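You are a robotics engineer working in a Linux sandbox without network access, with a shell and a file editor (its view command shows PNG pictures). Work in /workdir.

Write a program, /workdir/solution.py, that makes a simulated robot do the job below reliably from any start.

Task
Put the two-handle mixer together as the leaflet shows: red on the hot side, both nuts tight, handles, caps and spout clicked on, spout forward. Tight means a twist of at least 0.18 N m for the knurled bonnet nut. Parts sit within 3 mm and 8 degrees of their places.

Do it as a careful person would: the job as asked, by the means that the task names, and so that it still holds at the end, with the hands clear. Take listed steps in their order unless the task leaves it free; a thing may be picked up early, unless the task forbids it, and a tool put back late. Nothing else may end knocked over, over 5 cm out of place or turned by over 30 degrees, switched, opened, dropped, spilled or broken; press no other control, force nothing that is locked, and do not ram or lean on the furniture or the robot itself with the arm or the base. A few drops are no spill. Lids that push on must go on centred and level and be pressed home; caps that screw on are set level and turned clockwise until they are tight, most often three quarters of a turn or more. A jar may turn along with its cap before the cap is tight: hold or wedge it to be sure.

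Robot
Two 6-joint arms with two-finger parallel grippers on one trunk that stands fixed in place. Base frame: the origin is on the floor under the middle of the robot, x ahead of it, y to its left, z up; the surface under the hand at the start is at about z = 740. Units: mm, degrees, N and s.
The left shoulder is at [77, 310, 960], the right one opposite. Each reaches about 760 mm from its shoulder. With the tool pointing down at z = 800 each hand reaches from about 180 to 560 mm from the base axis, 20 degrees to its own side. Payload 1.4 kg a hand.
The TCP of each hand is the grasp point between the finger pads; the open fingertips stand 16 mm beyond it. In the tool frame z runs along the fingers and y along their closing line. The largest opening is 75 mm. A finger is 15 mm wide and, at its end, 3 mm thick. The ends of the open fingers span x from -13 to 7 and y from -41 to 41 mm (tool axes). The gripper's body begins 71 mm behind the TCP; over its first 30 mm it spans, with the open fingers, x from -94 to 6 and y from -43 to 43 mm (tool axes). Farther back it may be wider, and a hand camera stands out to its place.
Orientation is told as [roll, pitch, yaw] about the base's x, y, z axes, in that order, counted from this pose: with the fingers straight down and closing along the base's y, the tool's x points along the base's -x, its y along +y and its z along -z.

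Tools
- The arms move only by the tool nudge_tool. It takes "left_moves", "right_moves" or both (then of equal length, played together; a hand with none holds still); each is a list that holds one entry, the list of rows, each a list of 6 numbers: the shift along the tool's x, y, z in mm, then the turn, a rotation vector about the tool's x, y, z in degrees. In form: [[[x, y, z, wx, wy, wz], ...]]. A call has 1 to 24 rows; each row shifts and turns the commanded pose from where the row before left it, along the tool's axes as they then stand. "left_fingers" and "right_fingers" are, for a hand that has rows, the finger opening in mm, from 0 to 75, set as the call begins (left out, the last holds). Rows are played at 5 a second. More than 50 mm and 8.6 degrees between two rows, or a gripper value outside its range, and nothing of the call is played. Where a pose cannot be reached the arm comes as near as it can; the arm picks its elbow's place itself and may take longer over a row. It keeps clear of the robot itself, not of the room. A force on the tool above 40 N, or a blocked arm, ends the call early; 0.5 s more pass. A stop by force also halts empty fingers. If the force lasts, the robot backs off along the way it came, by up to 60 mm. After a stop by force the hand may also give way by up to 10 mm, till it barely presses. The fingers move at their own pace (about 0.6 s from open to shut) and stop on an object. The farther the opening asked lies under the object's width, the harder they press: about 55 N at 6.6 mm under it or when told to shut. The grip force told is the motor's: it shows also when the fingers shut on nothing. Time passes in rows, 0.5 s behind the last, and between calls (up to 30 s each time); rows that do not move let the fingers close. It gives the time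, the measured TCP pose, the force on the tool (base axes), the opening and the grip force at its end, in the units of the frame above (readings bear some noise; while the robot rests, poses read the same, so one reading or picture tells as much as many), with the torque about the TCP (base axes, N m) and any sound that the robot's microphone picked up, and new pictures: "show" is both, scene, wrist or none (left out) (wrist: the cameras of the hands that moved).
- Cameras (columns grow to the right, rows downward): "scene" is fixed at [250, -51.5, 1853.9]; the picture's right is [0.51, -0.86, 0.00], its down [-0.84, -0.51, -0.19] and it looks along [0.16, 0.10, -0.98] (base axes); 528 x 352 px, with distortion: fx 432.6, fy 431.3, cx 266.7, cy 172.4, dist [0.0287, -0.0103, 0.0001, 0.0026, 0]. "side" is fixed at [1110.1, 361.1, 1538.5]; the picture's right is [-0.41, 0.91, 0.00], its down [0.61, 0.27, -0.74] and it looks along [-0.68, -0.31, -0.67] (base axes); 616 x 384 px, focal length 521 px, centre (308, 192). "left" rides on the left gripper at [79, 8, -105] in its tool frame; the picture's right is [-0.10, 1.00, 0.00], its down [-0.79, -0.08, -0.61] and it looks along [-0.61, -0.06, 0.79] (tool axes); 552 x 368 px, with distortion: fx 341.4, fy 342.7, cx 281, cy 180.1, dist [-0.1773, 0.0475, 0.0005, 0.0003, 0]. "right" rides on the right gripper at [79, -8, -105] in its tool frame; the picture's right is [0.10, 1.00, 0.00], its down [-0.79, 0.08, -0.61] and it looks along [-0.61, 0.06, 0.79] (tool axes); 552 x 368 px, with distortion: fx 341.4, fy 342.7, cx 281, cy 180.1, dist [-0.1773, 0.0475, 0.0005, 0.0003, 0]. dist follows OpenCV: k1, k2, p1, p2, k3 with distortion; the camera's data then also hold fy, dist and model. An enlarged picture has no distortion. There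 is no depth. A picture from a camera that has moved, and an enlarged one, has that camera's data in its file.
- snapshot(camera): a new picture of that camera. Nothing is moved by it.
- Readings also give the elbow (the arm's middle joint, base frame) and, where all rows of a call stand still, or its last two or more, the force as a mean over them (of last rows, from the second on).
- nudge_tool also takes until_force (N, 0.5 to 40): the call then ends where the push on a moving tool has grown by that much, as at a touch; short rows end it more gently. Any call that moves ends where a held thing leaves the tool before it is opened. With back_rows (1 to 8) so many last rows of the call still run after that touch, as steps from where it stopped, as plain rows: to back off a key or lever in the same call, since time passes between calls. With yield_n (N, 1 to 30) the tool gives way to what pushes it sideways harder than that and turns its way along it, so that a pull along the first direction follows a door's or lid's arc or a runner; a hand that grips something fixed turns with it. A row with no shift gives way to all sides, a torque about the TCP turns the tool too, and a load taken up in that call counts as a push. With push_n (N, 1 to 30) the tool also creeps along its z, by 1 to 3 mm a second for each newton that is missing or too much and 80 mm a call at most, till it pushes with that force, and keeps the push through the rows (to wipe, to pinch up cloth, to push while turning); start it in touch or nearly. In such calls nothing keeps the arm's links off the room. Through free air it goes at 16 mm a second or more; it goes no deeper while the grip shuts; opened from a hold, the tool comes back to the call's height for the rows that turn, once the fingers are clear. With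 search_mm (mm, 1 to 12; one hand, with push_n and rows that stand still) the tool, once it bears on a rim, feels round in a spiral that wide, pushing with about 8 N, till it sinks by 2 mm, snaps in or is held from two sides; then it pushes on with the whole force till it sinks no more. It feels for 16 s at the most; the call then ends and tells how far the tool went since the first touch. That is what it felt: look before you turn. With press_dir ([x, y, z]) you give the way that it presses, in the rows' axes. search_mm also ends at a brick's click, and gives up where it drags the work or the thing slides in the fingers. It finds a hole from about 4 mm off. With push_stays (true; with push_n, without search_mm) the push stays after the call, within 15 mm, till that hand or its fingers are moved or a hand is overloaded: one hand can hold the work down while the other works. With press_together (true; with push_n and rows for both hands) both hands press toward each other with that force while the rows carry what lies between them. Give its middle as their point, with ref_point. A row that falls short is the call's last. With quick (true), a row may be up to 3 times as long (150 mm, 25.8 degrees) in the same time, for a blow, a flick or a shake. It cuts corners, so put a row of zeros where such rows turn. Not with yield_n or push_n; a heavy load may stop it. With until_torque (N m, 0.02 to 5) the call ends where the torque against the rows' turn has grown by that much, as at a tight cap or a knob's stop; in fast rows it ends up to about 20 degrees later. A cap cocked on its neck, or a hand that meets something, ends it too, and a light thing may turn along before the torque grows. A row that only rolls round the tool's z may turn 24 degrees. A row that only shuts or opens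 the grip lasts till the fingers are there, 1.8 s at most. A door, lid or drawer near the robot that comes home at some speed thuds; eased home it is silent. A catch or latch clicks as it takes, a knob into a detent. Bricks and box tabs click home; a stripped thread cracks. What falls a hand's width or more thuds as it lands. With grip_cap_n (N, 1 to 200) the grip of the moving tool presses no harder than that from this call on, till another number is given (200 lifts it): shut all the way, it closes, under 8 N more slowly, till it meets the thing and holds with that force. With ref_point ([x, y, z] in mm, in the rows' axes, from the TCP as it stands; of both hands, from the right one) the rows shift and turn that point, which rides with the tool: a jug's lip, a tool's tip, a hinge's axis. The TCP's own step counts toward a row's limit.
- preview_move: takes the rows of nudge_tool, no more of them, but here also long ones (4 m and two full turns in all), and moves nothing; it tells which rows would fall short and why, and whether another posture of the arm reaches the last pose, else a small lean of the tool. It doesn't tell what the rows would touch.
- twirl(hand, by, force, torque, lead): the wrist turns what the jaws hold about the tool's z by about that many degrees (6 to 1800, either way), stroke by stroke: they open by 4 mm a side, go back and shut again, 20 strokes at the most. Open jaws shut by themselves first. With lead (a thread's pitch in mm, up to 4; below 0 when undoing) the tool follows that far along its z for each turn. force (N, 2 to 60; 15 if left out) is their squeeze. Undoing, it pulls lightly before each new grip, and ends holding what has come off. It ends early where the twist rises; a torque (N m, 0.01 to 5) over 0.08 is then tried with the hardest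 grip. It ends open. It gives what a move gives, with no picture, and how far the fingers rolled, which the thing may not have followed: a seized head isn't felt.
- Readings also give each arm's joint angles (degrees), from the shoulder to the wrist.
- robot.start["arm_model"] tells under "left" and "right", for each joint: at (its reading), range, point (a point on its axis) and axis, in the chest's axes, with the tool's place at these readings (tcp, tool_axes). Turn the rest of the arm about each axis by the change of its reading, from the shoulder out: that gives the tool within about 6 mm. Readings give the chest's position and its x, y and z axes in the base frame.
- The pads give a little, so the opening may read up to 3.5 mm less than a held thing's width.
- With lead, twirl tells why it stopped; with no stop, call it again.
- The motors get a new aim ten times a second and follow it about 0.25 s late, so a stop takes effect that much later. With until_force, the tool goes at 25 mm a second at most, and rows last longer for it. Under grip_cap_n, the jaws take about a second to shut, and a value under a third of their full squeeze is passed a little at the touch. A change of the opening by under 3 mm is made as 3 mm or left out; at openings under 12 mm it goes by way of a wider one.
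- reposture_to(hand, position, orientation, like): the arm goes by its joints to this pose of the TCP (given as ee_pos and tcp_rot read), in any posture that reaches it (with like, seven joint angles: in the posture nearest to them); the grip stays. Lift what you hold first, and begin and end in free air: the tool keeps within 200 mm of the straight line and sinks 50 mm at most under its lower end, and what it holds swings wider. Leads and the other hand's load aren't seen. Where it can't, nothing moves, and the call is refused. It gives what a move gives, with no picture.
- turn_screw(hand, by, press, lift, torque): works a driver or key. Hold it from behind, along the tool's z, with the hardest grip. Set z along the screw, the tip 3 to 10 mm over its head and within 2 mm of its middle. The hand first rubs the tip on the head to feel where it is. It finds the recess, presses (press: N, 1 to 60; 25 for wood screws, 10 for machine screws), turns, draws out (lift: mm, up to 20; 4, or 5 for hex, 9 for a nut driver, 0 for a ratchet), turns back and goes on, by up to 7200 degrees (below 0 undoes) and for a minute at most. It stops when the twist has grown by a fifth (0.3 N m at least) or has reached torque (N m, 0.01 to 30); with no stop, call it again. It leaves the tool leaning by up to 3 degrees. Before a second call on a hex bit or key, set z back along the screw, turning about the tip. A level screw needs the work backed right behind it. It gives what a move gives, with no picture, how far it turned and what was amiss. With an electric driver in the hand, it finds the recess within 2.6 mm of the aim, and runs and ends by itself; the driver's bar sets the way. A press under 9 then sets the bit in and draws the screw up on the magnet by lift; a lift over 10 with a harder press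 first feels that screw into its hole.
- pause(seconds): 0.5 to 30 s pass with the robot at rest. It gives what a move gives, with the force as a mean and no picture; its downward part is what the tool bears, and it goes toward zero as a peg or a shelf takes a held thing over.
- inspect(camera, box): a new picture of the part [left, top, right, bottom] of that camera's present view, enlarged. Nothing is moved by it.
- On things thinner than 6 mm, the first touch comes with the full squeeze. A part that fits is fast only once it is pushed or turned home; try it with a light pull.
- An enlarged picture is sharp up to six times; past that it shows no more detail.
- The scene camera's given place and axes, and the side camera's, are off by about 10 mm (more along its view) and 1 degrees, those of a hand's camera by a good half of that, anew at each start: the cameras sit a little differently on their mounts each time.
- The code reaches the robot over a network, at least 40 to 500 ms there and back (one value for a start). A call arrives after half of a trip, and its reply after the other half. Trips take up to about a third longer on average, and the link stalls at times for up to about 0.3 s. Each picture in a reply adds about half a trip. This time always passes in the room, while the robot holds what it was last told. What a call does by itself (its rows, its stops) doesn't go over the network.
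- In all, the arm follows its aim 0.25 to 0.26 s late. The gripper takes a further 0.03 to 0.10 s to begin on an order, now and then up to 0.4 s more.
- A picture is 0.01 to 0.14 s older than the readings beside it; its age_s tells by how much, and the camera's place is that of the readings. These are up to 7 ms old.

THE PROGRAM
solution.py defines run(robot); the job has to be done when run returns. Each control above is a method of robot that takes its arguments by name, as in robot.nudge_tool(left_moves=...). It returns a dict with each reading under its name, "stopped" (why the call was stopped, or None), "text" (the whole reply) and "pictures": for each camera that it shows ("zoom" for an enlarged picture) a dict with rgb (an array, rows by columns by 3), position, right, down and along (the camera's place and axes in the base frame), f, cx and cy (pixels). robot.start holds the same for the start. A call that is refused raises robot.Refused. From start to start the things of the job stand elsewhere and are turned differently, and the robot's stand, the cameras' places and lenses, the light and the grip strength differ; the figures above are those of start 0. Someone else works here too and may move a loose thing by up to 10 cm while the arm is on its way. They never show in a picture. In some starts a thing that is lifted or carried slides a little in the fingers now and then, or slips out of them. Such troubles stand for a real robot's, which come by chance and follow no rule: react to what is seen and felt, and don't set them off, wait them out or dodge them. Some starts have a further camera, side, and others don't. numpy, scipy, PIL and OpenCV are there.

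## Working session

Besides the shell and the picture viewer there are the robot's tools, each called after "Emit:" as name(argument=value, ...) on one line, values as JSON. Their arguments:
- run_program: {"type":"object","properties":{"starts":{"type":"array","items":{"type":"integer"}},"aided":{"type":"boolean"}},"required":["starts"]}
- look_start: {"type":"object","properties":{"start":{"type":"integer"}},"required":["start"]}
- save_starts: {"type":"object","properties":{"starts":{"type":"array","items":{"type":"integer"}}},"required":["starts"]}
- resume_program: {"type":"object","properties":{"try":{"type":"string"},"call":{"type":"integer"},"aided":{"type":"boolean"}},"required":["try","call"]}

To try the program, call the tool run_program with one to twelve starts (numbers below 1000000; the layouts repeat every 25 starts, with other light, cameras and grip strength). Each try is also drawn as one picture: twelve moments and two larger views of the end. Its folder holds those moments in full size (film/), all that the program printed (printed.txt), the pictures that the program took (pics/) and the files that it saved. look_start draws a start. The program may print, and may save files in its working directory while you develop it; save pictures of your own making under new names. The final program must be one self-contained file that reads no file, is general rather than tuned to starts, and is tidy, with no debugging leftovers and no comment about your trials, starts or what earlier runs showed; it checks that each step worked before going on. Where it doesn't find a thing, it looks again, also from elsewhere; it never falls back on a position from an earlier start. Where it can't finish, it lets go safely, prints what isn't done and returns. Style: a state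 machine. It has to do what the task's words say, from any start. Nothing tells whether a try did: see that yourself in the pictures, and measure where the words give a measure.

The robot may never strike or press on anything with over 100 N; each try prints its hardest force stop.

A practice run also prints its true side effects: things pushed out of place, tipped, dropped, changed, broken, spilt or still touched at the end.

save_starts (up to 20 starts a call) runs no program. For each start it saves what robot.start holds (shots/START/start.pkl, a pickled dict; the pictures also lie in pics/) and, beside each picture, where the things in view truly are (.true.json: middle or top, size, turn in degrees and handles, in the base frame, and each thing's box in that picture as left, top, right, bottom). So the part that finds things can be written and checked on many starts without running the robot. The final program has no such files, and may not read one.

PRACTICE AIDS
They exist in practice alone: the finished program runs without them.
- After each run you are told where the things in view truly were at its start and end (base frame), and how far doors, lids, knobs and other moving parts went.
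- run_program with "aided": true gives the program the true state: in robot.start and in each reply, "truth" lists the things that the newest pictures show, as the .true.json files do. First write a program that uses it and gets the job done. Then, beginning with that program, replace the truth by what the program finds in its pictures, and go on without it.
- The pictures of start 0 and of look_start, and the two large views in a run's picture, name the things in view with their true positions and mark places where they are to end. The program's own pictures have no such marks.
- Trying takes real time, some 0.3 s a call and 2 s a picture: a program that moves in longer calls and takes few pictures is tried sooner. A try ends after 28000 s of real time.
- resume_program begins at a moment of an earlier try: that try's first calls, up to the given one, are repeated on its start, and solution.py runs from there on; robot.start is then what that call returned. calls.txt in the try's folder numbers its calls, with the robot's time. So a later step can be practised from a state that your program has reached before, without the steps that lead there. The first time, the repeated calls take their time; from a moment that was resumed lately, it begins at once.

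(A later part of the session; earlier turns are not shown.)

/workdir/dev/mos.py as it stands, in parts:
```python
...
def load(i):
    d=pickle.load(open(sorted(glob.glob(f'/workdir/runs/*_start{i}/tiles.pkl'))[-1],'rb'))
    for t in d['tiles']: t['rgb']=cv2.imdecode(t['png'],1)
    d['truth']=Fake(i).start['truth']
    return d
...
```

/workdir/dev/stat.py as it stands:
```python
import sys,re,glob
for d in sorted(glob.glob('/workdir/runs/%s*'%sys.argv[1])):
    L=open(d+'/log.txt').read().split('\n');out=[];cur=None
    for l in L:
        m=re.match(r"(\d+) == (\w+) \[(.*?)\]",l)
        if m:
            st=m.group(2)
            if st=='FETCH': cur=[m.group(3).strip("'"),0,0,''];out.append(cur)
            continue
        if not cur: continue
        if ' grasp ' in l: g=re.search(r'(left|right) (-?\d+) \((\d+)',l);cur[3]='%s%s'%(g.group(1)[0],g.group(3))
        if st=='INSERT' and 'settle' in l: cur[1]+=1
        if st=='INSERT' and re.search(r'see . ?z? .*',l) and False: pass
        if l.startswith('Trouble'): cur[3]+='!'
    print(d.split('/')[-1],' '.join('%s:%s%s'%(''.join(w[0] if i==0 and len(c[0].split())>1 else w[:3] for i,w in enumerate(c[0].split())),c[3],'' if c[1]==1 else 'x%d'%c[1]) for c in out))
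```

```bash
cd /workdir; cat src/gs_search.py src/h_body.py src/j_job.py
```

```text
# ---------------------------------------------------------------- finding a part that has fallen

# The tilts at which each kind of part comes to rest.
RESTS = {"seat": [0, 90], "cartridge": [0, 84], "nut": [0, 90, 180], "bell": [0, 95, 180], "handle": [0, 40, 86, 180],
         "cap": [0, 55, 90, 180], "spout": [90], "rod": [88]}


class Searcher:
    """Finds a part that may lie any way up, on the table or on the mixer."""

    def __init__(self, surveyor, name, near):
        self.surveyor, self.bench, self.name, self.near = surveyor, surveyor.bench, name, near
        self.kind, self.shape = kind_of(name), SHAPES[kind_of(name)]
        self.level = min(self.shape.ball[0][2], 12) + 3

    def errors(self, T, size):
        return about(self.shape.ball[0], [size, size, 3, 8, 8, 8], T[:3, :3].T) + 0.05 * np.eye(6)

    def evidence(self, pictures):
        """A plan of where something stands out from its ground that is neither a known thing nor was there before."""
        plan, eye = Plan(pictures, self.level).image, pictures[0].camera.T[:3, 3]
        ground = cv2.resize(cv2.medianBlur(plan[::2, ::2].astype(np.uint8), 41), plan.shape[1::-1])
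        changed = ramp(length(plan - Plan(self.surveyor.before.get(self.name, pictures), self.level).image), 20, 50)
        weight = (0.3 + 0.7 * changed) * cv2.erode((plan != 128).any(2).astype(np.uint8), np.ones((9, 9)))

        def shadow(*pieces):
            mask = np.zeros(EXTENT, np.uint8)
            for points in pieces:
                spots = eye + (points - eye) * (TABLE + self.level - eye[2]) / np.minimum(points[:, 2:] - eye[2], -20)
                cv2.fillConvexPoly(mask, cv2.convexHull((spots[:, :2] - CORNER)[:, ::-1].astype(np.int32)), 1)
            return cv2.dilate(mask, np.ones((5, 5))) > 0

        for thing in self.bench.things.values():
            if thing.name not in SOCKETS:
                weight *= np.where(shadow(thing.skin), changed * (thing.name == "body"), 1)
        for arm in self.bench.arms.values():
            weight[shadow(*apply(arm.T, hand_shape(75, arm.side).faces[:-12]))] = 0
        return ramp(length(plan - ground), 25, 60) * weight

    def resting(self, R, place, eye):
        """The part's pose, turned by R, if its middle shows at a place of the plan."""
        spot, middle = np.r_[place, TABLE + self.level], self.shape.ball[0]
        rise = -((self.shape.skin - middle) @ R.T)[:, 2].min()
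        for height in TABLE + np.array([49.5, 35.5, TRAY_FLOOR, 0]):
            there = eye + (spot - eye) * (height + rise - eye[2]) / (spot[2] - eye[2])
            if self.surveyor.footing(there[:2], 0)[0] >= height:
                return pose(R, there - R @ middle)

    def matches(self, pictures):
        """Where the part's shape, resting in some way, covers the evidence: (score, place, turn), the best first."""
        evidence = cv2.resize(self.evidence(pictures).astype(np.float32), None, fx=0.5, fy=0.5, interpolation=cv2.INTER_AREA)
        far = length(np.moveaxis(np.indices(evidence.shape), 0, -1) * 2 + CORNER - self.near[:2])
        turns = [rot((0, 0, yaw)) @ rot((0, tip, 0)) @ rot((0, 0, spin)) for tip in RESTS[self.kind]
                 for yaw in range(0, 360, 15 if tip % 180 else 360) for spin in ((0, 180) if self.kind == "spout" else (0,))]
        found = []
        for R in turns:
            cover = np.zeros((91, 91), np.float32)
            cover[tuple(((self.shape.skin - self.shape.ball[0]) @ R[:2].T / 2).round().astype(int).T + 45)] = 1
            cover = cv2.morphologyEx(cover, cv2.MORPH_CLOSE, np.ones((3, 3)))
            rim = cv2.dilate(cover, np.ones((7, 7))) - cover
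            score = cv2.filter2D(evidence, -1, cover / cover.sum() - 0.5 * rim / rim.sum()) / (1 + (far / 400) ** 2)
            found += [(value, 2 * place - CORNER, R) for value, place in Plan.peaks(score, 0.05)[:4]]
        return sorted(found, key=lambda match: -match[0])

    def guesses(self, pictures):
        """For each of the likeliest places, the poses that fit the pictures' edges there."""
        camera, groups = pictures[0].camera, []
        back, (middle, radius) = inverse(camera.T), self.shape.ball
        for score, place, R in self.matches(pictures):
            group = next((group for group in groups if length(group[0][1] - place) < radius + 5), None)
            if group:
                group.append((score, place, R))
            else:
                groups.append([(score, place, R)])
        ranked = []
        for group in groups[:5]:
            turns = [(place, R) for _, place, R in group[:20]] + [(group[0][1], rot((0, tip, 0))) for tip in RESTS[self.kind] if tip % 180 == 0]
            fits = []
            for place, R in turns:
                T = self.resting(R, place, camera.T[:3, 3])
                picture = min(pictures, key=lambda picture: length(picture.project(apply(back @ T, middle)) - picture.size / 2))
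                fit = locate(picture, self.shape, back @ T, self.errors(T, 5), count=300)
                fits.append((fit.score, camera.T @ fit.T))
            poses = []
            for _, T in sorted(fits, key=lambda fit: -fit[0]):
                if all(length(T[:3, 2] - other[:3, 2]) > 0.4 or length(T[:3, 3] - other[:3, 3]) > 8 for other in poses):
                    poses.append(T)
            poses = poses[:7] + [T for T in poses[7:] if abs(T[2, 2]) > 0.95]
            ranked.append((max(fit[0] for fit in fits) + 0.4 * group[0][0], poses))
            dbg('guess', group[0][1], '%.2f %.2f' % (group[0][0], max(fit[0] for fit in fits)), [round(tilt(T)) for T in poses])
        return [poses for _, poses in sorted(ranked, key=lambda entry: -entry[0])[:3]]

    def examine(self, poses, least):
        """Looks at a place with all cameras; enters the part in the pose that fits best, if that scores least. Gives its score."""
        bench, belief = self.bench, self.bench.belief
        points = np.concatenate([apply(T, self.shape.skin) for T in poses])
        bench.park_both()
        pictures = [bench.scene.close_up(points)]
        core = apply(poses[0], self.shape.skin[::len(self.shape.skin) // 12])
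        watchers = [arm for arm in bench.arms.values() if bench.watch(arm, core, (), range(-120, 61, 15), (10, 20, 0, 30))]
        pictures += [arm.camera.close_up(points, 25) for arm in watchers]
        part = bench.things[self.name] = Thing(belief, self.name, self.shape, poses[0], np.zeros(6))
        before, results = belief.save(), []
        for T in poses:
            part.put(None, T, self.errors(T, 3))
            results.append((bench.see(pictures, part, least=0.2), T, belief.save()))
            belief.restore(before)
        score, part.base, after = max(results, key=lambda result: result[0])
        dbg('examine', [(round(tilt(T)), round(s, 2)) for s, T, _ in results], part.base[:3, 3].round())
        if score >= least:
            belief.restore(after)
        else:
            del bench.things[self.name]
        return score

    def find(self, on_site):
        """Tries the likely places one by one, the part's own place in the mixer among them."""
        things, tried = self.bench.things, []
        standing = [things.pop(self.name).T] if self.name in things else []
        for name in self.surveyor.doubtful & things.keys():
            if kind_of(name) != self.kind and things[name].parent is None:
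                del things[name]
        for pictures in self.surveyor.looks():
            places = self.guesses(pictures)
            if not tried:
                for T in standing:
                    there = next((poses for poses in places if length(poses[0][:2, 3] - T[:2, 3]) < 10), [])
                    places = [[T] + there] + [poses for poses in places if poses is not there]
                places.insert(0 if length(on_site[0][:2, 3] - self.near[:2]) < 20 else len(places), on_site)
            for poses in places:
                tried.append((self.examine(poses, 0.5), poses))
                if self.name in things:
                    return True
            score, poses = max(tried, key=lambda entry: entry[0])
            if score > 0.36 and self.examine(poses, 0.33) >= 0.33:
                return True
        return False


# ---------------------------------------------------------------- drawing the body near

WORKPLACE = np.array([300.0, 0.0])
FACING = -90.0


def grasp_pose(T, height, yaw, lean):
    """The hand's pose that puts its fingertips on a thing's axis at some height."""
    R = aim(yaw, lean)
    return pose(R, apply(T, (0, 0, height)) - 16 * R[:, 2])


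class Hauler:
    """Slides the heavy body over the table, round the loose parts, and turns it to face the robot."""

    def __init__(self, bench):
        self.bench, self.body = bench, bench.things["body"]

    @property
    def place(self):
        T = self.body.T
        return np.array([T[0, 3], T[1, 3], bearing(T[:3, 0])])

    @property
    def ready(self):
        x, y, yaw = self.place
        return 230 < x < 365 and abs(y) < 130 and abs(wrap(yaw - FACING)) < 15

    def crowding(self, places, yaw):
        """For each place, the cost of the body standing there."""
        points = np.concatenate([apply(thing.T, thing.shape.edges[::3, :3]) for thing in self.bench.things.values()
                                 if thing is not self.body and thing.parent is None])
        points = points[points[:, 2] < TABLE + 40, :2]
        local = np.abs((points - places[:, None]) @ rot((0, 0, yaw))[:2, :2]) - (125, 56)
        gap = (length(local.clip(0)) + local.max(2).clip(None, 0)).min(1)
        return (30 - gap).clip(0) ** 2 / 20

    def plan(self):
        """The way to a place near the robot where there is room to turn, and the angle to turn by."""
        x, y, yaw = self.place
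        xs, ys = np.arange(max(x, 340), 244, -10), y + np.arange(-250, 251, 10)
        cost, came = np.abs(ys - y) * 5, []
        turns = [wrap(FACING - yaw)] + ([wrap(FACING - yaw) - 360 * np.sign(wrap(FACING - yaw))] if abs(wrap(FACING - yaw)) > 150 else [])
        best = (np.inf,)
        for row, at in enumerate(xs):
            places = np.c_[np.full(len(ys), at), ys]
            steps = cost + 0.01 * (ys[:, None] - ys) ** 2 + 1e6 * (np.abs(ys[:, None] - ys) > 21)
            came.append(steps.argmin(1))
            cost = steps.min(1) + self.crowding(places, yaw)
            for turn in turns if at < 341 else []:
                sweep = np.max([self.crowding(places, yaw + u * turn) for u in np.linspace(0, 1, 10)], 0)
                total = cost + 3 * sweep + 3 * self.crowding(places, FACING) + 0.02 * length(places - WORKPLACE) ** 2
                if total.min() < best[0]:
                    best = total.min(), row, total.argmin(), turn
        _, last, column, turn = best
        way = []
        for row in range(last, -1, -1):
            way.insert(0, (xs[row], ys[column], yaw))
            column = came[row][column]
        return np.array(way), turn

    def choose_hold(self, way, holds, height, gap):
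        """The best of some (yaw, lean) for either hand to take the body along a way."""
        best, T = (-np.inf, None), self.body.T
        for arm in self.bench.arms.values():
            for yaw, lean in [] if self.bench.carried(arm) else holds:
                hold = grasp_pose(T, height, yaw, lean)
                along = [flat(x, y, TABLE, turned) @ inverse(T) @ hold for x, y, turned in (way[len(way) // 2], way[-1])]
                room = min(arm.room(each) for each in [hold, hold @ shift(z=-40)] + along)
                if room > 8 and FIXTURES.distance(apply(along[-1], hand_shape(gap, arm.side).skin[::9])).min() > 10:
                    clear = self.bench.clearance(arm, [hold, hold @ shift(z=-15)], gap).min()
                    worth = 4 * min(clear, 5) + 0.3 * min(room, 30) - 0.2 * lean - 0.05 * abs(wrap(yaw - arm.facing(T[:3, 3])))
                    if worth > best[0] and clear > -4:
                        best = worth, (arm, inverse(T) @ hold)
        if best[1] is None:
            raise Trouble("the body is out of reach")
        return best[1]

    def slide(self, arm, way):
        """Takes the gripped body along a way, bearing some of its weight and pushing just as hard as its friction asks."""
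        grip, push, stops = inverse(self.body.T) @ arm.T, np.array([0, 0, 5, 0, 0, 0.0]), 0
        for x, y, yaw in way:
            for _ in range(8):
                reply = arm.move(flat(x, y, TABLE, yaw) @ grip, push=push, point=self.body.T[:3, 3] + 30 * UP, step=12)
                behind = np.array([x, y, yaw]) - self.place
                behind[2] = wrap(behind[2])
                push[[0, 1, 5]] += (0.2, 0.2, 0.05) * behind
                stops += bool(reply["stopped"])
                dbg('slide', self.place.round(1), behind.round(1), push.round(2), self.body.T[2, 3].round(1), arm.value('contact_force'), arm.gap)
                if stops > 2 or arm.gap < 20 or length(push[:2]) > 20 or abs(push[5]) > 2.2:
                    return
                if length(behind[:2]) < 7 and abs(behind[2]) < 5:
                    break

    def shove(self, way, holds, height, gap):
        bench, body = self.bench, self.body
        arm, grip = self.choose_hold(way, holds, height, gap)
        bench.park(bench.other(arm))
        bench.close_in(arm, body, lambda: body.T @ grip, gap)
        arm.stay(4, fingers=0, grip_cap_n=200)
        body.hand_over(arm, np.zeros(6))
        try:
            self.slide(arm, way)
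        finally:
            x, y, yaw = self.place
            body.put(None, flat(x, y, TABLE, yaw), [4, 4, 0, 0, 0, 8])
        arm.move(arm.T, rest=2)
        arm.stay(3, fingers=gap)
        arm.move(arm.T @ shift(z=-60))

    def draw_near(self):
        way, turn = self.plan()
        self.shove(way, [(yaw, lean) for yaw in range(-120, 121, 10) for lean in range(0, 46, 8)], 58, 50)

    def square_up(self):
        way, turn = self.plan()
        turn /= math.ceil(abs(turn) / 100 + 1e-6)
        start, end = self.place, way[-1] + (0, 0, turn)
        way = np.linspace(start, end, math.ceil(max(abs(turn) / 6, length(end[:2] - start[:2]) / 10)) + 1)
        self.shove(way, [(start[2] + 180 * k, 0) for k in range(2)], 41, 75)


# ---------------------------------------------------------------- the job

STEPS = [f"{side} {kind}" for kind in ("seat", "cartridge", "nut", "bell", "handle", "cap") for side in WELLS] + ["spout", "rod"]
VIEWS = [(0, 10, 300), (-40, 10, 260), (35, 30, 260), (-25, 30, 230), (40, 5, 250), (0, 0, 240)]


class Job:
    """The state machine: each state does one thing, checks it, and gives the next state."""

    def __init__(self, robot):
        self.robot, self.bench = robot, Bench(robot)
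        self.surveyor, self.todo, self.tries = Surveyor(self.bench), list(STEPS), Counter()
        self.fitter, self.studied, self.last_seen = None, None, np.r_[WORKPLACE, TABLE]

    def run(self, state):
        while state:
            try:
                state = state()
            except (Trouble, self.robot.Refused) as trouble:
                print(f"Trouble: {trouble}.")
                state = self.recover
        print("Not done: " + ", ".join(self.todo) + "." if self.todo else "The mixer is put together.")

    def worn_out(self, what, limit):
        """Counts one more try of something in the present step."""
        self.tries[what] += 1
        return self.tries[what] > limit

    @property
    def carrying(self):
        return bool(self.fitter) and self.fitter.carrying

    def begin(self):
        for arm in self.bench.arms.values():
            self.bench.see_fingers(arm, arm.camera.first)
        return self.survey

    def survey(self):
        if not self.todo:
            self.bench.park_both()
            return None
        self.surveyor.survey(self.todo[1:] if self.carrying else self.todo)
        hauler = Hauler(self.bench)
        if not self.carrying and (self.studied is None or hauler.ready and length(hauler.place - self.studied) > 80):
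            return self.study
        if not hauler.ready:
            return self.haul
        if self.carrying:
            return self.offer
        self.fitter = self.fitter or Fitter(self.surveyor, self.todo[0])
        return self.search if self.todo[0] in self.surveyor.doubtful else self.fetch

    def study(self):
        """Both hands look at the body from several sides, which shows the arms' errors."""
        bench, body = self.bench, self.bench.things["body"]
        for arm in bench.arms.values():
            bench.park(bench.other(arm))
            for yaw, lean, distance in VIEWS if self.studied is None else VIEWS[1:4]:
                choices = [(yaw * arm.side, more, distance) for more in range(lean, 50, 8)]
                picture = bench.view(arm, apply(body.T, 50 * UP), choices, 75)
                if picture:
                    bench.see([picture], body, body.slid(5))
        self.studied = Hauler(bench).place
        return self.survey

    def haul(self):
        hauler = Hauler(self.bench)
        if self.worn_out("haul", 10):
            return self.give_up
        if hauler.place[0] > 365:
            hauler.draw_near()
        else:
            hauler.square_up()
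        return self.survey

    def search(self):
        """Finds the part when it is not where it stood: moved, fallen, or already in the mixer."""
        fitter, kind = self.fitter, self.fitter.kind
        if fitter.sunk():
            return self.advance
        on_site = [fitter.target(height, fitter.turn) for height in np.linspace(kind.home, kind.entry, 8)]
        if not Searcher(self.surveyor, fitter.name, self.last_seen).find(on_site):
            if self.worn_out("search", 1):
                return self.give_up
            raise Trouble(f"the {fitter.name} is not to be seen")
        self.bench.park_both()
        if fitter.in_place:
            return self.advance
        return self.take_up if kind.fastening and fitter.sits(kind.rest + 3, 3.5, 8) else self.fetch

    def fetch(self):
        bench, fitter = self.bench, self.fitter
        if fitter.name not in self.surveyor.doubtful:
            bench.see([bench.scene.close_up(fitter.part.skin)], fitter.part, fitter.part.slid(3))
        self.surveyor.doubtful.add(fitter.name)
        self.tries["offer"], fitter.fast = 0, not fitter.kind.fastening
        fitter.fetch()
        return self.offer if fitter.grasp.direct else self.set_down

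    def set_down(self):
        """Stands the part on the table, to take it anew with a better grasp."""
        if self.worn_out("set down", 8):
            return self.give_up
        self.fitter.set_down()
        self.last_seen = self.fitter.part.T[:3, 3]
        return self.survey

    def offer(self):
        if not self.fitter.grasp.direct or self.worn_out("offer", 2 + 2 * (kind_of(self.fitter.name) in LONG)):
            return self.set_down
        self.fitter.offer()
        return self.insert

    def insert(self):
        self.fitter.insert()
        return self.check if self.fitter.askew else self.fasten

    def take_up(self):
        self.fitter.take_up()
        return self.fasten

    def fasten(self):
        self.fitter.fasten()
        return self.check

    def check(self):
        if not self.fitter.inspect():
            raise Trouble(f"the {self.fitter.name} is not seen to be in its place")
        return self.advance

    def advance(self):
        """Notes the part as done."""
        if kind_of(self.fitter.name) == "seat":
            self.bench.things.pop(self.fitter.name, None)
        elif self.fitter.part.parent is None:
            self.fitter.mount()
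        self.todo.pop(0)
        self.fitter, self.tries = None, Counter()
        return self.survey

    def recover(self):
        """Gets both hands into free air, keeping a part that is still held."""
        bench, fitter = self.bench, self.fitter
        if self.worn_out("trouble", 9):
            return self.give_up
        if fitter and fitter.part:
            self.last_seen = fitter.part.T[:3, 3]
            if fitter.carrying and not fitter.held:
                del bench.things[fitter.name]
        for arm in bench.arms.values():
            if bench.carried(arm):
                fitter.lift(max(fitter.kind.entry + 15 - fitter.height, 10) if fitter.sits(np.inf, 20, 45) else 20)
            else:
                bench.withdraw(arm)
        return self.survey

    def give_up(self):
        """Puts down what is held and takes the hands away, as far as that can be done."""
        bench = self.bench
        actions = [self.fitter.set_down] if self.carrying and self.fitter.held else []
        for action in actions + [partial(bench.withdraw, arm) for arm in bench.arms.values()] + [bench.park_both]:
            with suppress(Trouble, self.robot.Refused):
                action()
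        return None


def run(robot):
    job = Job(robot)
    job.run(job.begin)
```

```bash
cd /workdir; grep -n -E "DROP|FOUND|examine|guess|option|spot|shut|Trouble" runs/039_start24/log.txt | head -90; cat dev/tail.py | head -150
```

```text
95:176       option -61 left -18 5 5 38.2 True -1.1
96:176       option -58 left -18 10 5 38.2 True -1.0
97:176       option -56 left 12 5 5 38.2 True -0.9
98:176       option -20 left -63 5 5 38.2 True -0.0
99:176       option -20 left -63 10 5 38.2 True 0.1
100:176       option -19 left -63 15 5 38.2 True 0.4
101:176       option -18 left -33 5 7.5 38.2 True 0.8
102:176       option -17 left -48 5 7.5 38.2 True 1.0
103:176       option -16 left -63 5 7.5 38.2 True 1.2
104:176       option -15 left -78 5 7.5 38.2 True 1.4
105:176       option -14 left -63 15 7.5 38.2 True 1.6
106:176       option -14 left -63 20 7.5 38.2 True 1.7
113:183    shut 0.0 0.6
114:Trouble: the fingers did not close cleanly on the hot seat.
122:205    guess [404 190] 0.61 0.57 [1, 92, 89, 89, 95, 98, 94]
123:205    guess [644 190] 0.46 0.57 [101, 92, 88, 96, 98, 90, 94, 1]
124:205    guess [424 170] 0.45 0.57 [1, 98, 83, 91, 93, 87, 92]
125:205    guess [416 390] 0.42 0.49 [92, 107, 88, 104, 94, 94, 98, 2]
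126:205    guess [404 228] 0.40 0.59 [88, 95, 87, 86, 2]
135:210    examine [(0, np.float64(0.58)), (1, np.float64(0.58)), (92, np.float64(0.28)), (89, np.float64(0.33)), (89, np.float64(0.26)), (95, np.float64(0.19)), (98, np.float64(0.11)), (94, np.float64(0.07))] [418. 183. 740.]
136:211 FOUND hot seat [418. 183. 746.] tilt 2 az 82 TRUE [([419.0, 179.0, 749.0], 0), ([445.0, -330.0, 749.0], 0)]
138:213       option -74 left -18 5 5 38.2 True -1.4
139:213       option -45 left -33 5 5 38.2 True -0.7
140:213       option -26 left -3 5 5 38.2 True -0.2
146:220    shut 19.2 5.1
147:Trouble: the fingers did not close cleanly on the hot seat.
155:241    guess [404 190] 0.56 0.60 [2, 88, 92, 98, 91, 88, 92]
156:241    guess [404 270] 0.42 0.55 [91, 89, 87, 95, 99, 93, 90, 3]
157:241    guess [404 222] 0.40 0.26 [94, 92, 89, 4, 92, 91, 89]
158:241    guess [642 194] 0.38 0.57 [100, 98, 81, 89, 2, 89, 88]
159:241    guess [404 370] 0.38 0.49 [92, 91, 98, 90, 90, 3]
168:246    examine [(0, np.float64(0.6)), (2, np.float64(0.6)), (88, np.float64(0.24)), (92, np.float64(0.16)), (98, np.float64(0.08)), (91, np.float64(0.19)), (88, np.float64(0.15)), (92, np.float64(0.08))] [417. 185. 744.]
169:247 FOUND hot seat [417. 185. 747.] tilt 3 az -37 TRUE [([419.0, 181.0, 749.0], 0), ([445.0, -330.0, 749.0], 0)]
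171:249       option -64 left -33 5 5 38.2 True -1.1
172:249       option -64 left -48 5 5 38.2 True -1.1
173:249       option -22 left -63 5 5 38.2 True -0.1
179:256    shut 22.1 11.0
180:Trouble: the fingers did not close cleanly on the hot seat.
188:277    guess [406 186] 0.66 0.61 [2, 89, 92, 91, 94, 88, 84]
189:277    guess [406 268] 0.56 0.60 [92, 89, 92, 94, 92, 90, 91, 2]
190:277    guess [646 190] 0.52 0.53 [101, 98, 88, 94, 88, 88, 1]
191:277    guess [406 314] 0.48 0.54 [92, 88, 91, 99, 103, 93, 95, 3]
192:277    guess [408 222] 0.44 0.58 [88, 3, 92]
201:282    examine [(0, np.float64(0.6)), (2, np.float64(0.6)), (89, np.float64(0.24)), (92, np.float64(0.15)), (91, np.float64(0.19)), (94, np.float64(0.08)), (88, np.float64(0.15)), (84, np.float64(0.14))] [418. 185. 744.]
202:283 FOUND hot seat [418. 185. 747.] tilt 1 az 3 TRUE [([420.0, 181.0, 749.0], 0), ([445.0, -330.0, 749.0], 0)]
204:285       option -52 left -33 5 5 38.2 True -0.9
205:285       option -52 left -33 10 5 38.2 True -0.8
206:285       option -52 left -33 15 5 38.2 True -0.8
207:285       option -52 left -33 20 5 38.2 True -0.7
208:285       option -21 left -3 5 5 38.2 True 0.2
214:292    shut 18.8 9.7
215:Trouble: the fingers did not close cleanly on the hot seat.
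223:313    guess [406 180] 0.62 0.56 [1, 92, 91, 96, 87, 90, 91]
224:313    guess [406 270] 0.56 0.57 [92, 89, 93, 100, 92, 93, 90, 1]
225:313    guess [406 316] 0.55 0.56 [88, 92, 89, 89, 99, 93, 94, 4]
226:313    guess [428 396] 0.53 0.52 [108, 107, 93, 87, 92, 3, 91]
227:313    guess [406 372] 0.51 0.56 [92, 87, 96, 91, 98, 93, 92, 2]
236:318    examine [(0, np.float64(0.58)), (1, np.float64(0.58)), (92, np.float64(0.15)), (91, np.float64(0.26)), (96, np.float64(0.18)), (87, np.float64(0.1)), (90, np.float64(0.18)), (91, np.float64(0.11))] [417. 188. 744.]
237:319 FOUND hot seat [417. 188. 748.] tilt 1 az 25 TRUE [([419.0, 183.0, 749.0], 0), ([445.0, -330.0, 749.0], 0)]
239:321       option -41 left -32 5 5 38.2 True -0.6
240:321       option -40 left -32 10 5 38.2 True -0.5
241:321       option -40 left -107 5 5 38.2 True -0.4
242:321       option -33 left -107 10 5 38.2 True -0.2
243:321       option -31 left -2 5 5 38.2 True -0.1
244:321       option -25 left 13 5 7.5 38.2 True 0.2
245:321       option -17 left -92 5 7.5 38.2 True 1.2
251:328    shut 18.6 7.5
252:Trouble: the fingers did not close cleanly on the hot seat.
260:349    guess [406 180] 0.64 0.61 [1, 92, 92, 92, 85, 88, 86]
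261:349    guess [408 320] 0.59 0.57 [88, 92, 92, 98, 102, 88, 90, 2, 3]
262:349    guess [406 270] 0.58 0.56 [91, 88, 92, 94, 88, 92, 96, 5]
263:349    guess [426 396] 0.56 0.30 [102, 103, 95, 84, 97, 93, 1]
264:349    guess [422 174] 0.54 0.61 [1, 94, 91, 88]
273:354    examine [(0, np.float64(0.58)), (1, np.float64(0.57)), (92, np.float64(0.16)), (92, np.float64(0.28)), (92, np.float64(0.1)), (85, np.float64(0.12)), (88, np.float64(0.2)), (86, np.float64(0.08))] [417. 188. 744.]
274:355 FOUND hot seat [417. 188. 748.] tilt 1 az 43 TRUE [([419.0, 184.0, 749.0], 0), ([445.0, -330.0, 749.0], 0)]
276:357       option -48 left -32 5 5 38.2 True -0.7
277:357       option -46 left -32 0 5 38.2 True -0.7
278:357       option -35 left -107 5 5 38.2 True -0.3
279:357       option -28 left -107 10 5 38.2 True -0.1
280:357       option -28 left -107 15 5 38.2 True -0.1
281:357       option -27 left -32 15 7.5 38.2 True 0.1
282:357       option -27 left -32 20 7.5 38.2 True 0.3
283:357       option -27 left -47 10 7.5 38.2 True 0.5
284:357       option -23 left -62 10 7.5 38.2 True 1.0
285:357       option -19 left -92 5 7.5 38.2 True 1.4
291:366    shut 18.6 8.6
292:Trouble: the fingers did not close cleanly on the hot seat.
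300:387    guess [406 272] 0.68 0.53 [91, 88, 94, 98, 90, 86, 2]
301:387    guess [410 178] 0.66 0.60 [1, 90, 97, 91, 92, 85, 94]
302:387    guess [408 318] 0.65 0.53 [87, 92, 91, 88, 99, 94, 104, 3]

# ================================================================ development only
import pickle,time,sys,os,base64,zlib
np.set_printoptions(precision=2,suppress=True,linewidth=200)
class Log:
    def __init__(s,robot):
        s.r=robot;s.log=[];s.start=robot.start;s.Refused=robot.Refused;s.n=globals().get('CALL0',0);s.t0=time.time()
    def __getattr__(s,name):
        f=getattr(s.r,name)
        def g(**kw):
            r=f(**kw);s.n+=1
            if 'truth' in r: s.truth=r['truth']
            odd=[l for l in r['text'].split('\n') if l and not l.startswith(('clock','left_','right_','chest','left joints','right joints')) ] if name not in('inspect','snapshot') else []
            odd=[l for l in odd if 'picture' not in l.lower() and 'truth' not in l and 'stops so far' not in l]
            if odd: print('   [%d] %s:'%(s.n,name),' | '.join(odd)[:330])
            s.log.append((s.n,name,kw,{k:v for k,v in r.items() if k not in('pictures','text','truth')}))
            return r
        return g
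LOG=None;VERBOSE=True
def dbg(*a): say('  ',*a)
def say(*a): print('%d'%LOG.n,*a,flush=True)
_locate=locate
def locate(picture,shape,expected,spread,blockers=(),**k):
    t=time.time();fit=_locate(picture,shape,expected,spread,blockers,**k);FITS.append((fit,blockers,expected,time.time()-t));return fit
FITS=[]
def overlay(picture,shape,T,blockers,name):
    im=cv2.resize(picture.raw,None,fx=1.5,fy=1.5,interpolation=cv2.INTER_CUBIC)
    for u in Outline(picture,shape,T,blockers).pixels: cv2.circle(im,tuple(int(v) for v in ((u+.5)*1.5-.5)*16),14,(255,0,255),-1,cv2.LINE_AA,4)
    if picture.camera.parent: im=im[::-1,::-1]
    cv2.imwrite('v%04d_%s.jpg'%(LOG.n,name.replace(' ','_')),im[...,::-1])
_pinit=Picture.__init__
def pinit(s,data,camera): _pinit(s,data,camera);s.raw=np.ascontiguousarray(data['rgb']);s.data={k:v for k,v in data.items() if k!='rgb'};s.n=LOG.n
Picture.__init__=pinit
_fit=Bench.fit
def fit_(s,picture,thing,*a):
    globals()['SUR']=0;r=_fit(s,picture,thing,*a);TRIED.append('%s%s:%.2f%s'%(picture.camera.name[0],'z' if picture.focal[0]>500 else '',FITS[-1][0].score,'' if r and SUR<10 else '(%.0f%s)'%(SUR,'' if r else 'x')));return r
Bench.fit=fit_;TRIED=[]
_see=Bench.see
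def see(s,pictures,thing,*a,**k):
    FITS.clear();TRIED.clear();before=thing.local;ok=_see(s,pictures,thing,*a,**k);n=len(pictures)
    if VERBOSE: say('  see',thing.name,'%.2f'%ok if ok else 'NO',' | '.join(' '.join(TRIED[i:i+n]) for i in range(0,len(TRIED),n)),'moved',untwist(inverse(before)@thing.local).round(1))
    for picture in pictures:
        T=inverse(picture.camera.T)@thing.T
        overlay(picture,thing.shape,T,s.blockers(picture,thing,T),picture.camera.name[0]+'_'+thing.name)
        with open('seen.pkl','ab') as f: pickle.dump(dict(n=picture.n,name=thing.name,ok=ok,score=ok,T=T,cam=picture.camera.T,data=picture.data,png=cv2.imencode('.jpg',picture.raw,[cv2.IMWRITE_JPEG_QUALITY,95])[1],
            gap=picture.camera.parent.gap if picture.camera.parent else None,mount=picture.camera.local,parent=getattr(thing.parent,'name',None),others={n:t.T for n,t in s.things.items()}),f)
    return ok
Bench.see=see;SUR=0
_sur=Belief.surprise
def sur(s,*a): globals()['SUR']=_sur(s,*a);return SUR
Belief.surprise=sur
def state(arm,T=None,tag=''):
    W=arm.T;r=arm.link.readings
    say(tag,arm.name[0],'t',r['clock'],W[:3,3].round(1),'' if T is None else 'e %s %s'%((W[:3,3]-T[:3,3]).round(1),rotvec(W[:3,:3]@T[:3,:3].T).round(1)),'F',arm.value('contact_force'),'M',arm.value('wrist_torque'),'dq',(arm.linkage.solve(arm.command)[0]-arm.joints).round(1),'gap',arm.gap,arm.value('gripper_force'))
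def truth(*names):
    for t in getattr(LOG,'truth',[]):
        if any(n in t['name'] for n in names): say('   truth',t['name'],t['centre'],t['yaw'],t['tilt'],t['foot_top_z'])
class _P(pickle.Pickler):
    def persistent_id(s,o):
        if o is LOG: return 'robot'
        if isinstance(o,Shape):
            for k,v in SHAPES.items():
                if v is o: return 'shape:'+k
        if isinstance(o,type) and o.__name__ in globals() and globals()[o.__name__] is o and o.__module__==Link.__module__: return 'class:'+o.__name__
        if isinstance(o,np.ndarray) and o.dtype==np.float32 and o.ndim==3: return 'img:1:1'
        if isinstance(o,np.ndarray) and o.dtype==np.uint8 and o.ndim==3: return 'img:%d:%d'%o.shape[:2]
class _U(pickle.Unpickler):
    def persistent_load(s,p):
        k=p.split(':');return LOG if p=='robot' else SHAPES[k[1]] if k[0]=='shape' else globals()[k[1]] if k[0]=='class' else np.zeros((int(k[1]),int(k[2]),3),np.uint8)
def checkpoint(job,tag=''):
    with open('ck%d.pkl'%LOG.n,'wb') as f: _P(f).dump(job)
    say('==',tag)
def restore():
    import io
    job=_U(io.BytesIO(zlib.decompress(base64.b64decode(CKPT)))).load()
    b=getattr(job,'bench',job)
    b.things['body'].shape=BODY
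    for c in ('green','teal'):
        if c in b.things: b.things[c].shape=tray_shape(c)
    if not isinstance(b.scene,Camera):
        b.link.heard=''
        for c,n in [(a.camera,a.name) for a in b.arms.values()]+[(b.scene,'scene')]:
            c.__class__=Camera;c.link=b.link;c.name=n;c.first=Picture(LOG.snapshot(camera=n)['pictures'][n],c)
    if getattr(job,'fitter',None): job.fitter.kind=KINDS[kind_of(job.fitter.name)]
    return job
def _wrap(name):
    f=getattr(Job,name)
    def g(s):
        s.next=name;s.bench.link.readings.pop('pictures',None)
        checkpoint(s,'%s %s t=%.0f real=%.0f cpu=%.0f'%(name.upper(),s.todo[:1],s.bench.link.readings['clock'],time.time()-LOG.t0,time.process_time()))
        return f(s)
    setattr(Job,name,g)
for _n,_f in list(vars(Job).items()):
    if callable(_f) and _f.__code__.co_argcount==1 and not _n.startswith('_'): _wrap(_n)
_tiles=Surveyor.tiles
def tiles(s):
    r=_tiles(s);cv2.imwrite('p%04d.jpg'%LOG.n,Plan(r,15).image[::-1,::-1,::-1].astype(np.uint8));return r
Surveyor.tiles=tiles
def resume(R):
    job=restore();job.run(getattr(job,job.next))
_run=globals().get('run')
def run(robot):
    globals()['LOG']=Log(robot);out=sys.stdout
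    class Tee:
        def write(s,t):
            open('log.txt','a').write(t)
        def flush(s): pass
    sys.stdout=Tee()
    try: (globals().get('main') or (resume if 'CKPT' in globals() else _run))(LOG)
    finally:
        sys.stdout=out;lines=open('log.txt').read().split('\n')
        print('\n'.join(l[:160] for l in lines if l.startswith(('Trouble','Not done','The mixer')))[-1500:])
        pickle.dump(LOG.log,open('log.pkl','wb'));print('calls',LOG.n,'real %.0f s cpu %.0f'%(time.time()-LOG.t0,time.process_time()))
```

```bash
cd /workdir; python3 dev/stat.py 036 | head -60; cat dev/x18.py; ls runs/039_start24 | head -30
```

```text
036_start14 hsea:l5 csea:r5 hcar:l25 ccar:r25 hnut:l5!x0 hnut:l5!x0 hnut:l5!!!x24
036_start15 hsea:l5!x0 hsea:l5!x0 hsea:l5!x0 hsea:l5!x0
036_start18 hsea:l5 csea:r5 hcar:l25 ccar:r25 hnut:l0 cnut:r5 hbel:l15 cbel:r15 hhan:l15!x0 hhan:l15!x0 hhan:l15!x0 hhan:l15 chan:r0 hcap:l5 ccap:r10 spo:r25 rod:l25
036_start2 hsea:l20 csea:r5 hcar:l25 ccar:r25 hnut:l0 cnut:r5 hbel:l15 cbel:r15 hhan:l10 chan:r0 hcap:l5 ccap:l45!x0 ccap:l45!x0 ccap:l45!x0 ccap:r10 spo:r25 rod:l25!x0 rod:l25!x0 rod:l25!x0 rod:l25!x0 rod:l25!x0
036_start24 hsea:l5!x0 hsea:l5!x0 hsea:l20x2 csea:r5 hcar:l25!x0 hcar:l25!x0 hcar:l25!x0 hcar:l25!x0 hcar:l25!x0
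036_start3 hsea:l5 csea:r5 hcar:l25 ccar:r25 hnut:l0 cnut:r5 hbel:l15 cbel:r15 hhan:l10 chan:r0 hcap:l5 ccap:r5 spo:r25 rod:l25
036_start4 hsea:l5 csea:r5 hcar:l25 ccar:r25 hnut:r5 cnut:r0 hbel:l15 cbel:r15 hhan:l10 chan:r0 hcap:l10 ccap:r5 spo:r25 rod:l30
036_start5 hsea:l0 csea:r5!!!!!x0
036_start7 hsea:l5 csea:r5 hcar:l25 ccar:r25 hnut:r10 cnut:r10 hbel:l15 cbel:r15!x0 cbel:r15 hhan:l15!x0 hhan:l15 chan:r0 hcap:l5 ccap:r5 spo:r25 rod:l35
036_start9 hsea:l5 csea:r5 hcar:l25 ccar:r25 hnut:l5 cnut:r10 hbel:l15 cbel:r15 hhan:l10 chan:r0 hcap:l5 ccap:r5 spo:r25 rod:l30

# full job with made-up drops: each part is let go once, somewhere on its way
RNG=None;DROPPED=set();KINDS_TO_DROP=None
_offer=Fitter.offer
def offer(s):
    global RNG
    if RNG is None: RNG=np.random.default_rng(int(abs(LOG.start['left_ee_pos'][0])*10)+SEED)
    if s.name not in DROPPED and RNG.random()<PDROP and s.name not in SPARE:
        DROPPED.add(s.name);b,arm=s.bench,s.arm
        s.turn=s.best_turn(arm,inverse(s.part.local))[1];goal=s.hand_at(s.kind.entry+15)
        way=[T for a,c in (lambda cs:zip([arm.T]+cs,cs))(b.route(arm,goal,arm.gap)) for T in between(a,c,25,8)]
        k=int(RNG.uniform(.25,.95)*len(way))+1;cmds=[arm.command]
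        for T in way[:k]: cmds+=between(cmds[-1],arm.command_for(T),50,8.5)
        arm.drive(cmds[1:]);say('DROP',s.name,'at',s.part.T[:3,3].round(),'%d/%d'%(k,len(way)))
        more=[cmds[-1]]
        for T in way[k:k+2]: more+=between(more[-1],arm.command_for(T),50,8.5)
        arm.drive(more[1:]+[more[-1]],fingers=arm.gap+20);arm.stay(5,fingers=0)
        raise Trouble('dropped '+s.name)
    _offer(s)
Fitter.offer=offer
_find=Searcher.find
def find(s,*a):
    r=_find(s,*a);key=kind_of(s.name)
    tr=[t for t in LOG.snapshot(camera='scene').get('truth',[]) if key in t['name']]
    if r:
        p=s.bench.things[s.name];c=(p.skin.min(0)+p.skin.max(0))/2;say('FOUND',s.name,c.round(),'tilt',round(tilt(p.T)),'az',round(bearing(p.T[:3,2])),'TRUE',[(t['centre'],t['tilt']) for t in tr])
    else: say('NOTFOUND',s.name,'TRUE',[(t['centre'],t['tilt']) for t in tr])
    return r
Searcher.find=find
SEED=0;PDROP=0.5;SPARE=()
def main(R):
    if 'CKPT' in globals(): resume(R)
    else: _run(R)
calls.txt
ck0.pkl
ck102.pkl
ck120.pkl
ck135.pkl
ck153.pkl
ck156.pkl
ck175.pkl
ck18.pkl
ck183.pkl
ck185.pkl
ck204.pkl
ck213.pkl
ck220.pkl
ck222.pkl
ck240.pkl
ck249.pkl
ck256.pkl
ck258.pkl
ck276.pkl
ck285.pkl
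ck29.pkl
ck292.pkl
ck294.pkl
ck312.pkl
ck321.pkl
ck328.pkl
ck330.pkl
ck348.pkl
ck357.pkl
```

```bash
cd /workdir; ls runs/039_start24/v0{17,18,21,25}*; sed -n 88,116p runs/039_start24/log.txt | cut -c1-220; cat tmp/mm.py
```

```text
runs/039_start24/v0174_s_body.jpg
runs/039_start24/v0175_s_body.jpg
runs/039_start24/v0176_s_hot_seat.jpg
runs/039_start24/v0177_l_hot_seat.jpg
runs/039_start24/v0179_l_hot_seat.jpg
runs/039_start24/v0210_l_hot_seat.jpg
runs/039_start24/v0210_r_hot_seat.jpg
runs/039_start24/v0210_s_hot_seat.jpg
runs/039_start24/v0214_l_hot_seat.jpg
runs/039_start24/v0216_l_hot_seat.jpg
runs/039_start24/v0250_l_hot_seat.jpg
runs/039_start24/v0252_l_hot_seat.jpg
156 == SURVEY ['hot seat'] t=186 real=369 cpu=34
174   see body 0.55 sz:0.55 moved [ 0.  0.  0.  0.  0. -0.]
174    body [302.2   3.6 -94.4] {'cold cap': [[378, -276]], 'cold cartridge': [[597, -263]], 'hot cap': [[303, 298]], 'hot handle': [[505, 230]], 'bell': [[522, -208], [525, 344]], 'cold handle': [[522, -288]], 'nut': [[
175   see body 0.55 sz:0.55 | sz:0.55 moved [ 0.  0.  0.  0.  0. -0.]
175    well (-76, 0) 65.71792
175 == FETCH ['hot seat'] t=190 real=394 cpu=38
176   see hot seat 0.60 sz:0.60 moved [ 0.   0.9 -0.1  7.1  1.8 -0. ]
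176       option -61 left -18 5 5 38.2 True -1.1
176       option -58 left -18 10 5 38.2 True -1.0
176       option -56 left 12 5 5 38.2 True -0.9
176       option -20 left -63 5 5 38.2 True -0.0
176       option -20 left -63 10 5 38.2 True 0.1
176       option -19 left -63 15 5 38.2 True 0.4
176       option -18 left -33 5 7.5 38.2 True 0.8
176       option -17 left -48 5 7.5 38.2 True 1.0
176       option -16 left -63 5 7.5 38.2 True 1.2
176       option -15 left -78 5 7.5 38.2 True 1.4
176       option -14 left -63 15 7.5 38.2 True 1.6
176       option -14 left -63 20 7.5 38.2 True 1.7
177   see hot seat 0.66 l:0.66 moved [-0.4 -0.3  0.4 -2.6  0.7 -0.1]
178    settle 0 [0.1 2.7 1.9] [0. 0. 0. 0. 0. 0.]
179   see hot seat 0.66 l:0.66 moved [-0.  -0.1  0.1 -0.8 -0.  -0. ]
180    settle 0 [-0.8  1.6  1. ] [0. 0. 0. 0. 0. 0.]
182    settle 1 [1.  0.5 0.2] [ 0.2  0.4 -0.5  0.  -0.   0.2]
   [183] nudge_tool: stopped in row 1 (left hand): the held thing left the tool; the commanded pose is now the measured one
183    shut 0.0 0.6
Trouble: the fingers did not close cleanly on the hot seat.
183 == RECOVER ['hot seat'] t=226 real=447 cpu=53
185 == SURVEY ['hot seat'] t=230 real=453 cpu=53
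import sys
from PIL import Image, ImageDraw
out=sys.argv[1]; cols=int(sys.argv[2]); sc=float(sys.argv[3]); fs=sys.argv[4:]
ims=[]
for f in fs:
    im=Image.open(f).convert('RGB')
    if sc!=1: im=im.resize((int(im.size[0]*sc),int(im.size[1]*sc)),Image.LANCZOS)
    ImageDraw.Draw(im).text((3,3),'/'.join(f.split('/')[-3::2]),fill=(255,0,255)); ims.append(im)
W=max(i.size[0] for i in ims);ims=[i.resize((W,i.size[1]*W//i.size[0]),Image.LANCZOS) for i in ims];H=max(i.size[1] for i in ims)
M=Image.new('RGB',(W*cols,H*((len(ims)+cols-1)//cols)))
for j,im in enumerate(ims): M.paste(im,((j%cols)*W,(j//cols)*H))
M.save(out)ls: cannot access 'runs/039_start24/v018*': No such file or directory
```

```bash
cd /workdir; R=runs/039_start24; python3 tmp/mm.py tmp/a.png 2 0.9 $R/v0176_s_hot_seat.jpg $R/v0179_l_hot_seat.jpg $R/v0210_l_hot_seat.jpg $R/v0210_r_hot_seat.jpg; ls shots | head -30; python3 - <<'P'
import json,glob
for s in sorted(glob.glob('/workdir/shots/*'),key=lambda s:int(s.split('/')[-1]))[:1]:
    f=glob.glob(s+'/**/*scene*.true.json',recursive=True)
    print(f); d=json.load(open(f[0])); print(type(d)); 
    for t in (d if isinstance(d,list) else d.get('things',d))[:30]: print({k:v for k,v in t.items() if k!='box'})
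P
```

```text
0
1
10
11
12
13
14
15
16
17
18
19
2
20
21
22
23
24
3
4
5
6
7
8
9
['/workdir/shots/0/pics/000_scene.true.json']
<class 'dict'>
{'name': 'faucet body', 'centre': [537.0, -52.0, 783.0], 'size': [250.0, 110.0, 86.0], 'yaw': -128.0, 'tilt': 0, 'foot_top_z': [740.0, 826.0]}
{'name': 'rubber seat', 'centre': [442.0, 146.0, 749.0], 'size': [16.0, 16.0, 10.0], 'yaw': -10.0, 'tilt': 0, 'foot_top_z': [744.0, 754.0]}
{'name': 'hot cartridge', 'centre': [600.0, 230.0, 775.0], 'size': [23.0, 23.0, 62.0], 'yaw': -90.0, 'tilt': 0, 'foot_top_z': [744.0, 806.0]}
{'name': 'cover bell', 'centre': [525.0, 290.0, 768.0], 'size': [50.0, 50.0, 49.0], 'yaw': -90.0, 'tilt': 0, 'foot_top_z': [744.0, 793.0]}
{'name': 'rubber seat', 'centre': [445.0, -380.0, 749.0], 'size': [16.0, 16.0, 10.0], 'yaw': -90.0, 'tilt': 0, 'foot_top_z': [744.0, 754.0]}
{'name': 'cold cartridge', 'centre': [600.0, -315.0, 775.0], 'size': [23.0, 23.0, 62.0], 'yaw': -90.0, 'tilt': 0, 'foot_top_z': [744.0, 806.0]}
{'name': 'cover bell', 'centre': [525.0, -260.0, 768.0], 'size': [50.0, 50.0, 49.0], 'yaw': -90.0, 'tilt': 0, 'foot_top_z': [744.0, 793.0]}
{'name': 'drain lift rod', 'centre': [600.0, 160.0, 794.0], 'size': [14.0, 14.0, 100.0], 'yaw': -90.0, 'tilt': 0, 'foot_top_z': [744.0, 844.0]}
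{'name': 'knurled bonnet nut', 'centre': [441.0, 205.0, 752.0], 'size': [33.0, 33.0, 17.0], 'yaw': 18.0, 'tilt': 0, 'foot_top_z': [744.0, 761.0]}
{'name': 'red banded handle', 'centre': [529.0, 220.0, 759.0], 'size': [44.0, 44.0, 31.0], 'yaw': 28.0, 'tilt': 0, 'foot_top_z': [744.0, 775.0]}
{'name': 'hot index cap', 'centre': [459.0, 366.0, 748.0], 'size': [22.0, 22.0, 16.0], 'yaw': 37.0, 'tilt': 0, 'foot_top_z': [740.0, 756.0]}
{'name': 'knurled bonnet nut', 'centre': [383.0, -313.0, 748.0], 'size': [33.0, 33.0, 17.0], 'yaw': 151.0, 'tilt': 0, 'foot_top_z': [740.0, 757.0]}
{'name': 'blue banded handle', 'centre': [525.0, -340.0, 759.0], 'size': [44.0, 44.0, 31.0], 'yaw': -90.0, 'tilt': 0, 'foot_top_z': [744.0, 775.0]}
{'name': 'cold index cap', 'centre': [465.0, -280.0, 752.0], 'size': [22.0, 22.0, 16.0], 'yaw': 140.0, 'tilt': 0, 'foot_top_z': [744.0, 760.0]}
{'name': 'faucet spout', 'centre': [564.0, -385.0, 801.0], 'size': [30.0, 99.0, 116.0], 'yaw': -90.0, 'tilt': 2, 'foot_top_z': [741.0, 861.0]}
{'name': 'faucet fittings tray', 'centre': [525.0, -320.0, 754.0], 'size': [220.0, 240.0, 28.0], 'yaw': -90.0, 'tilt': 0, 'foot_top_z': [740.0, 768.0]}
```

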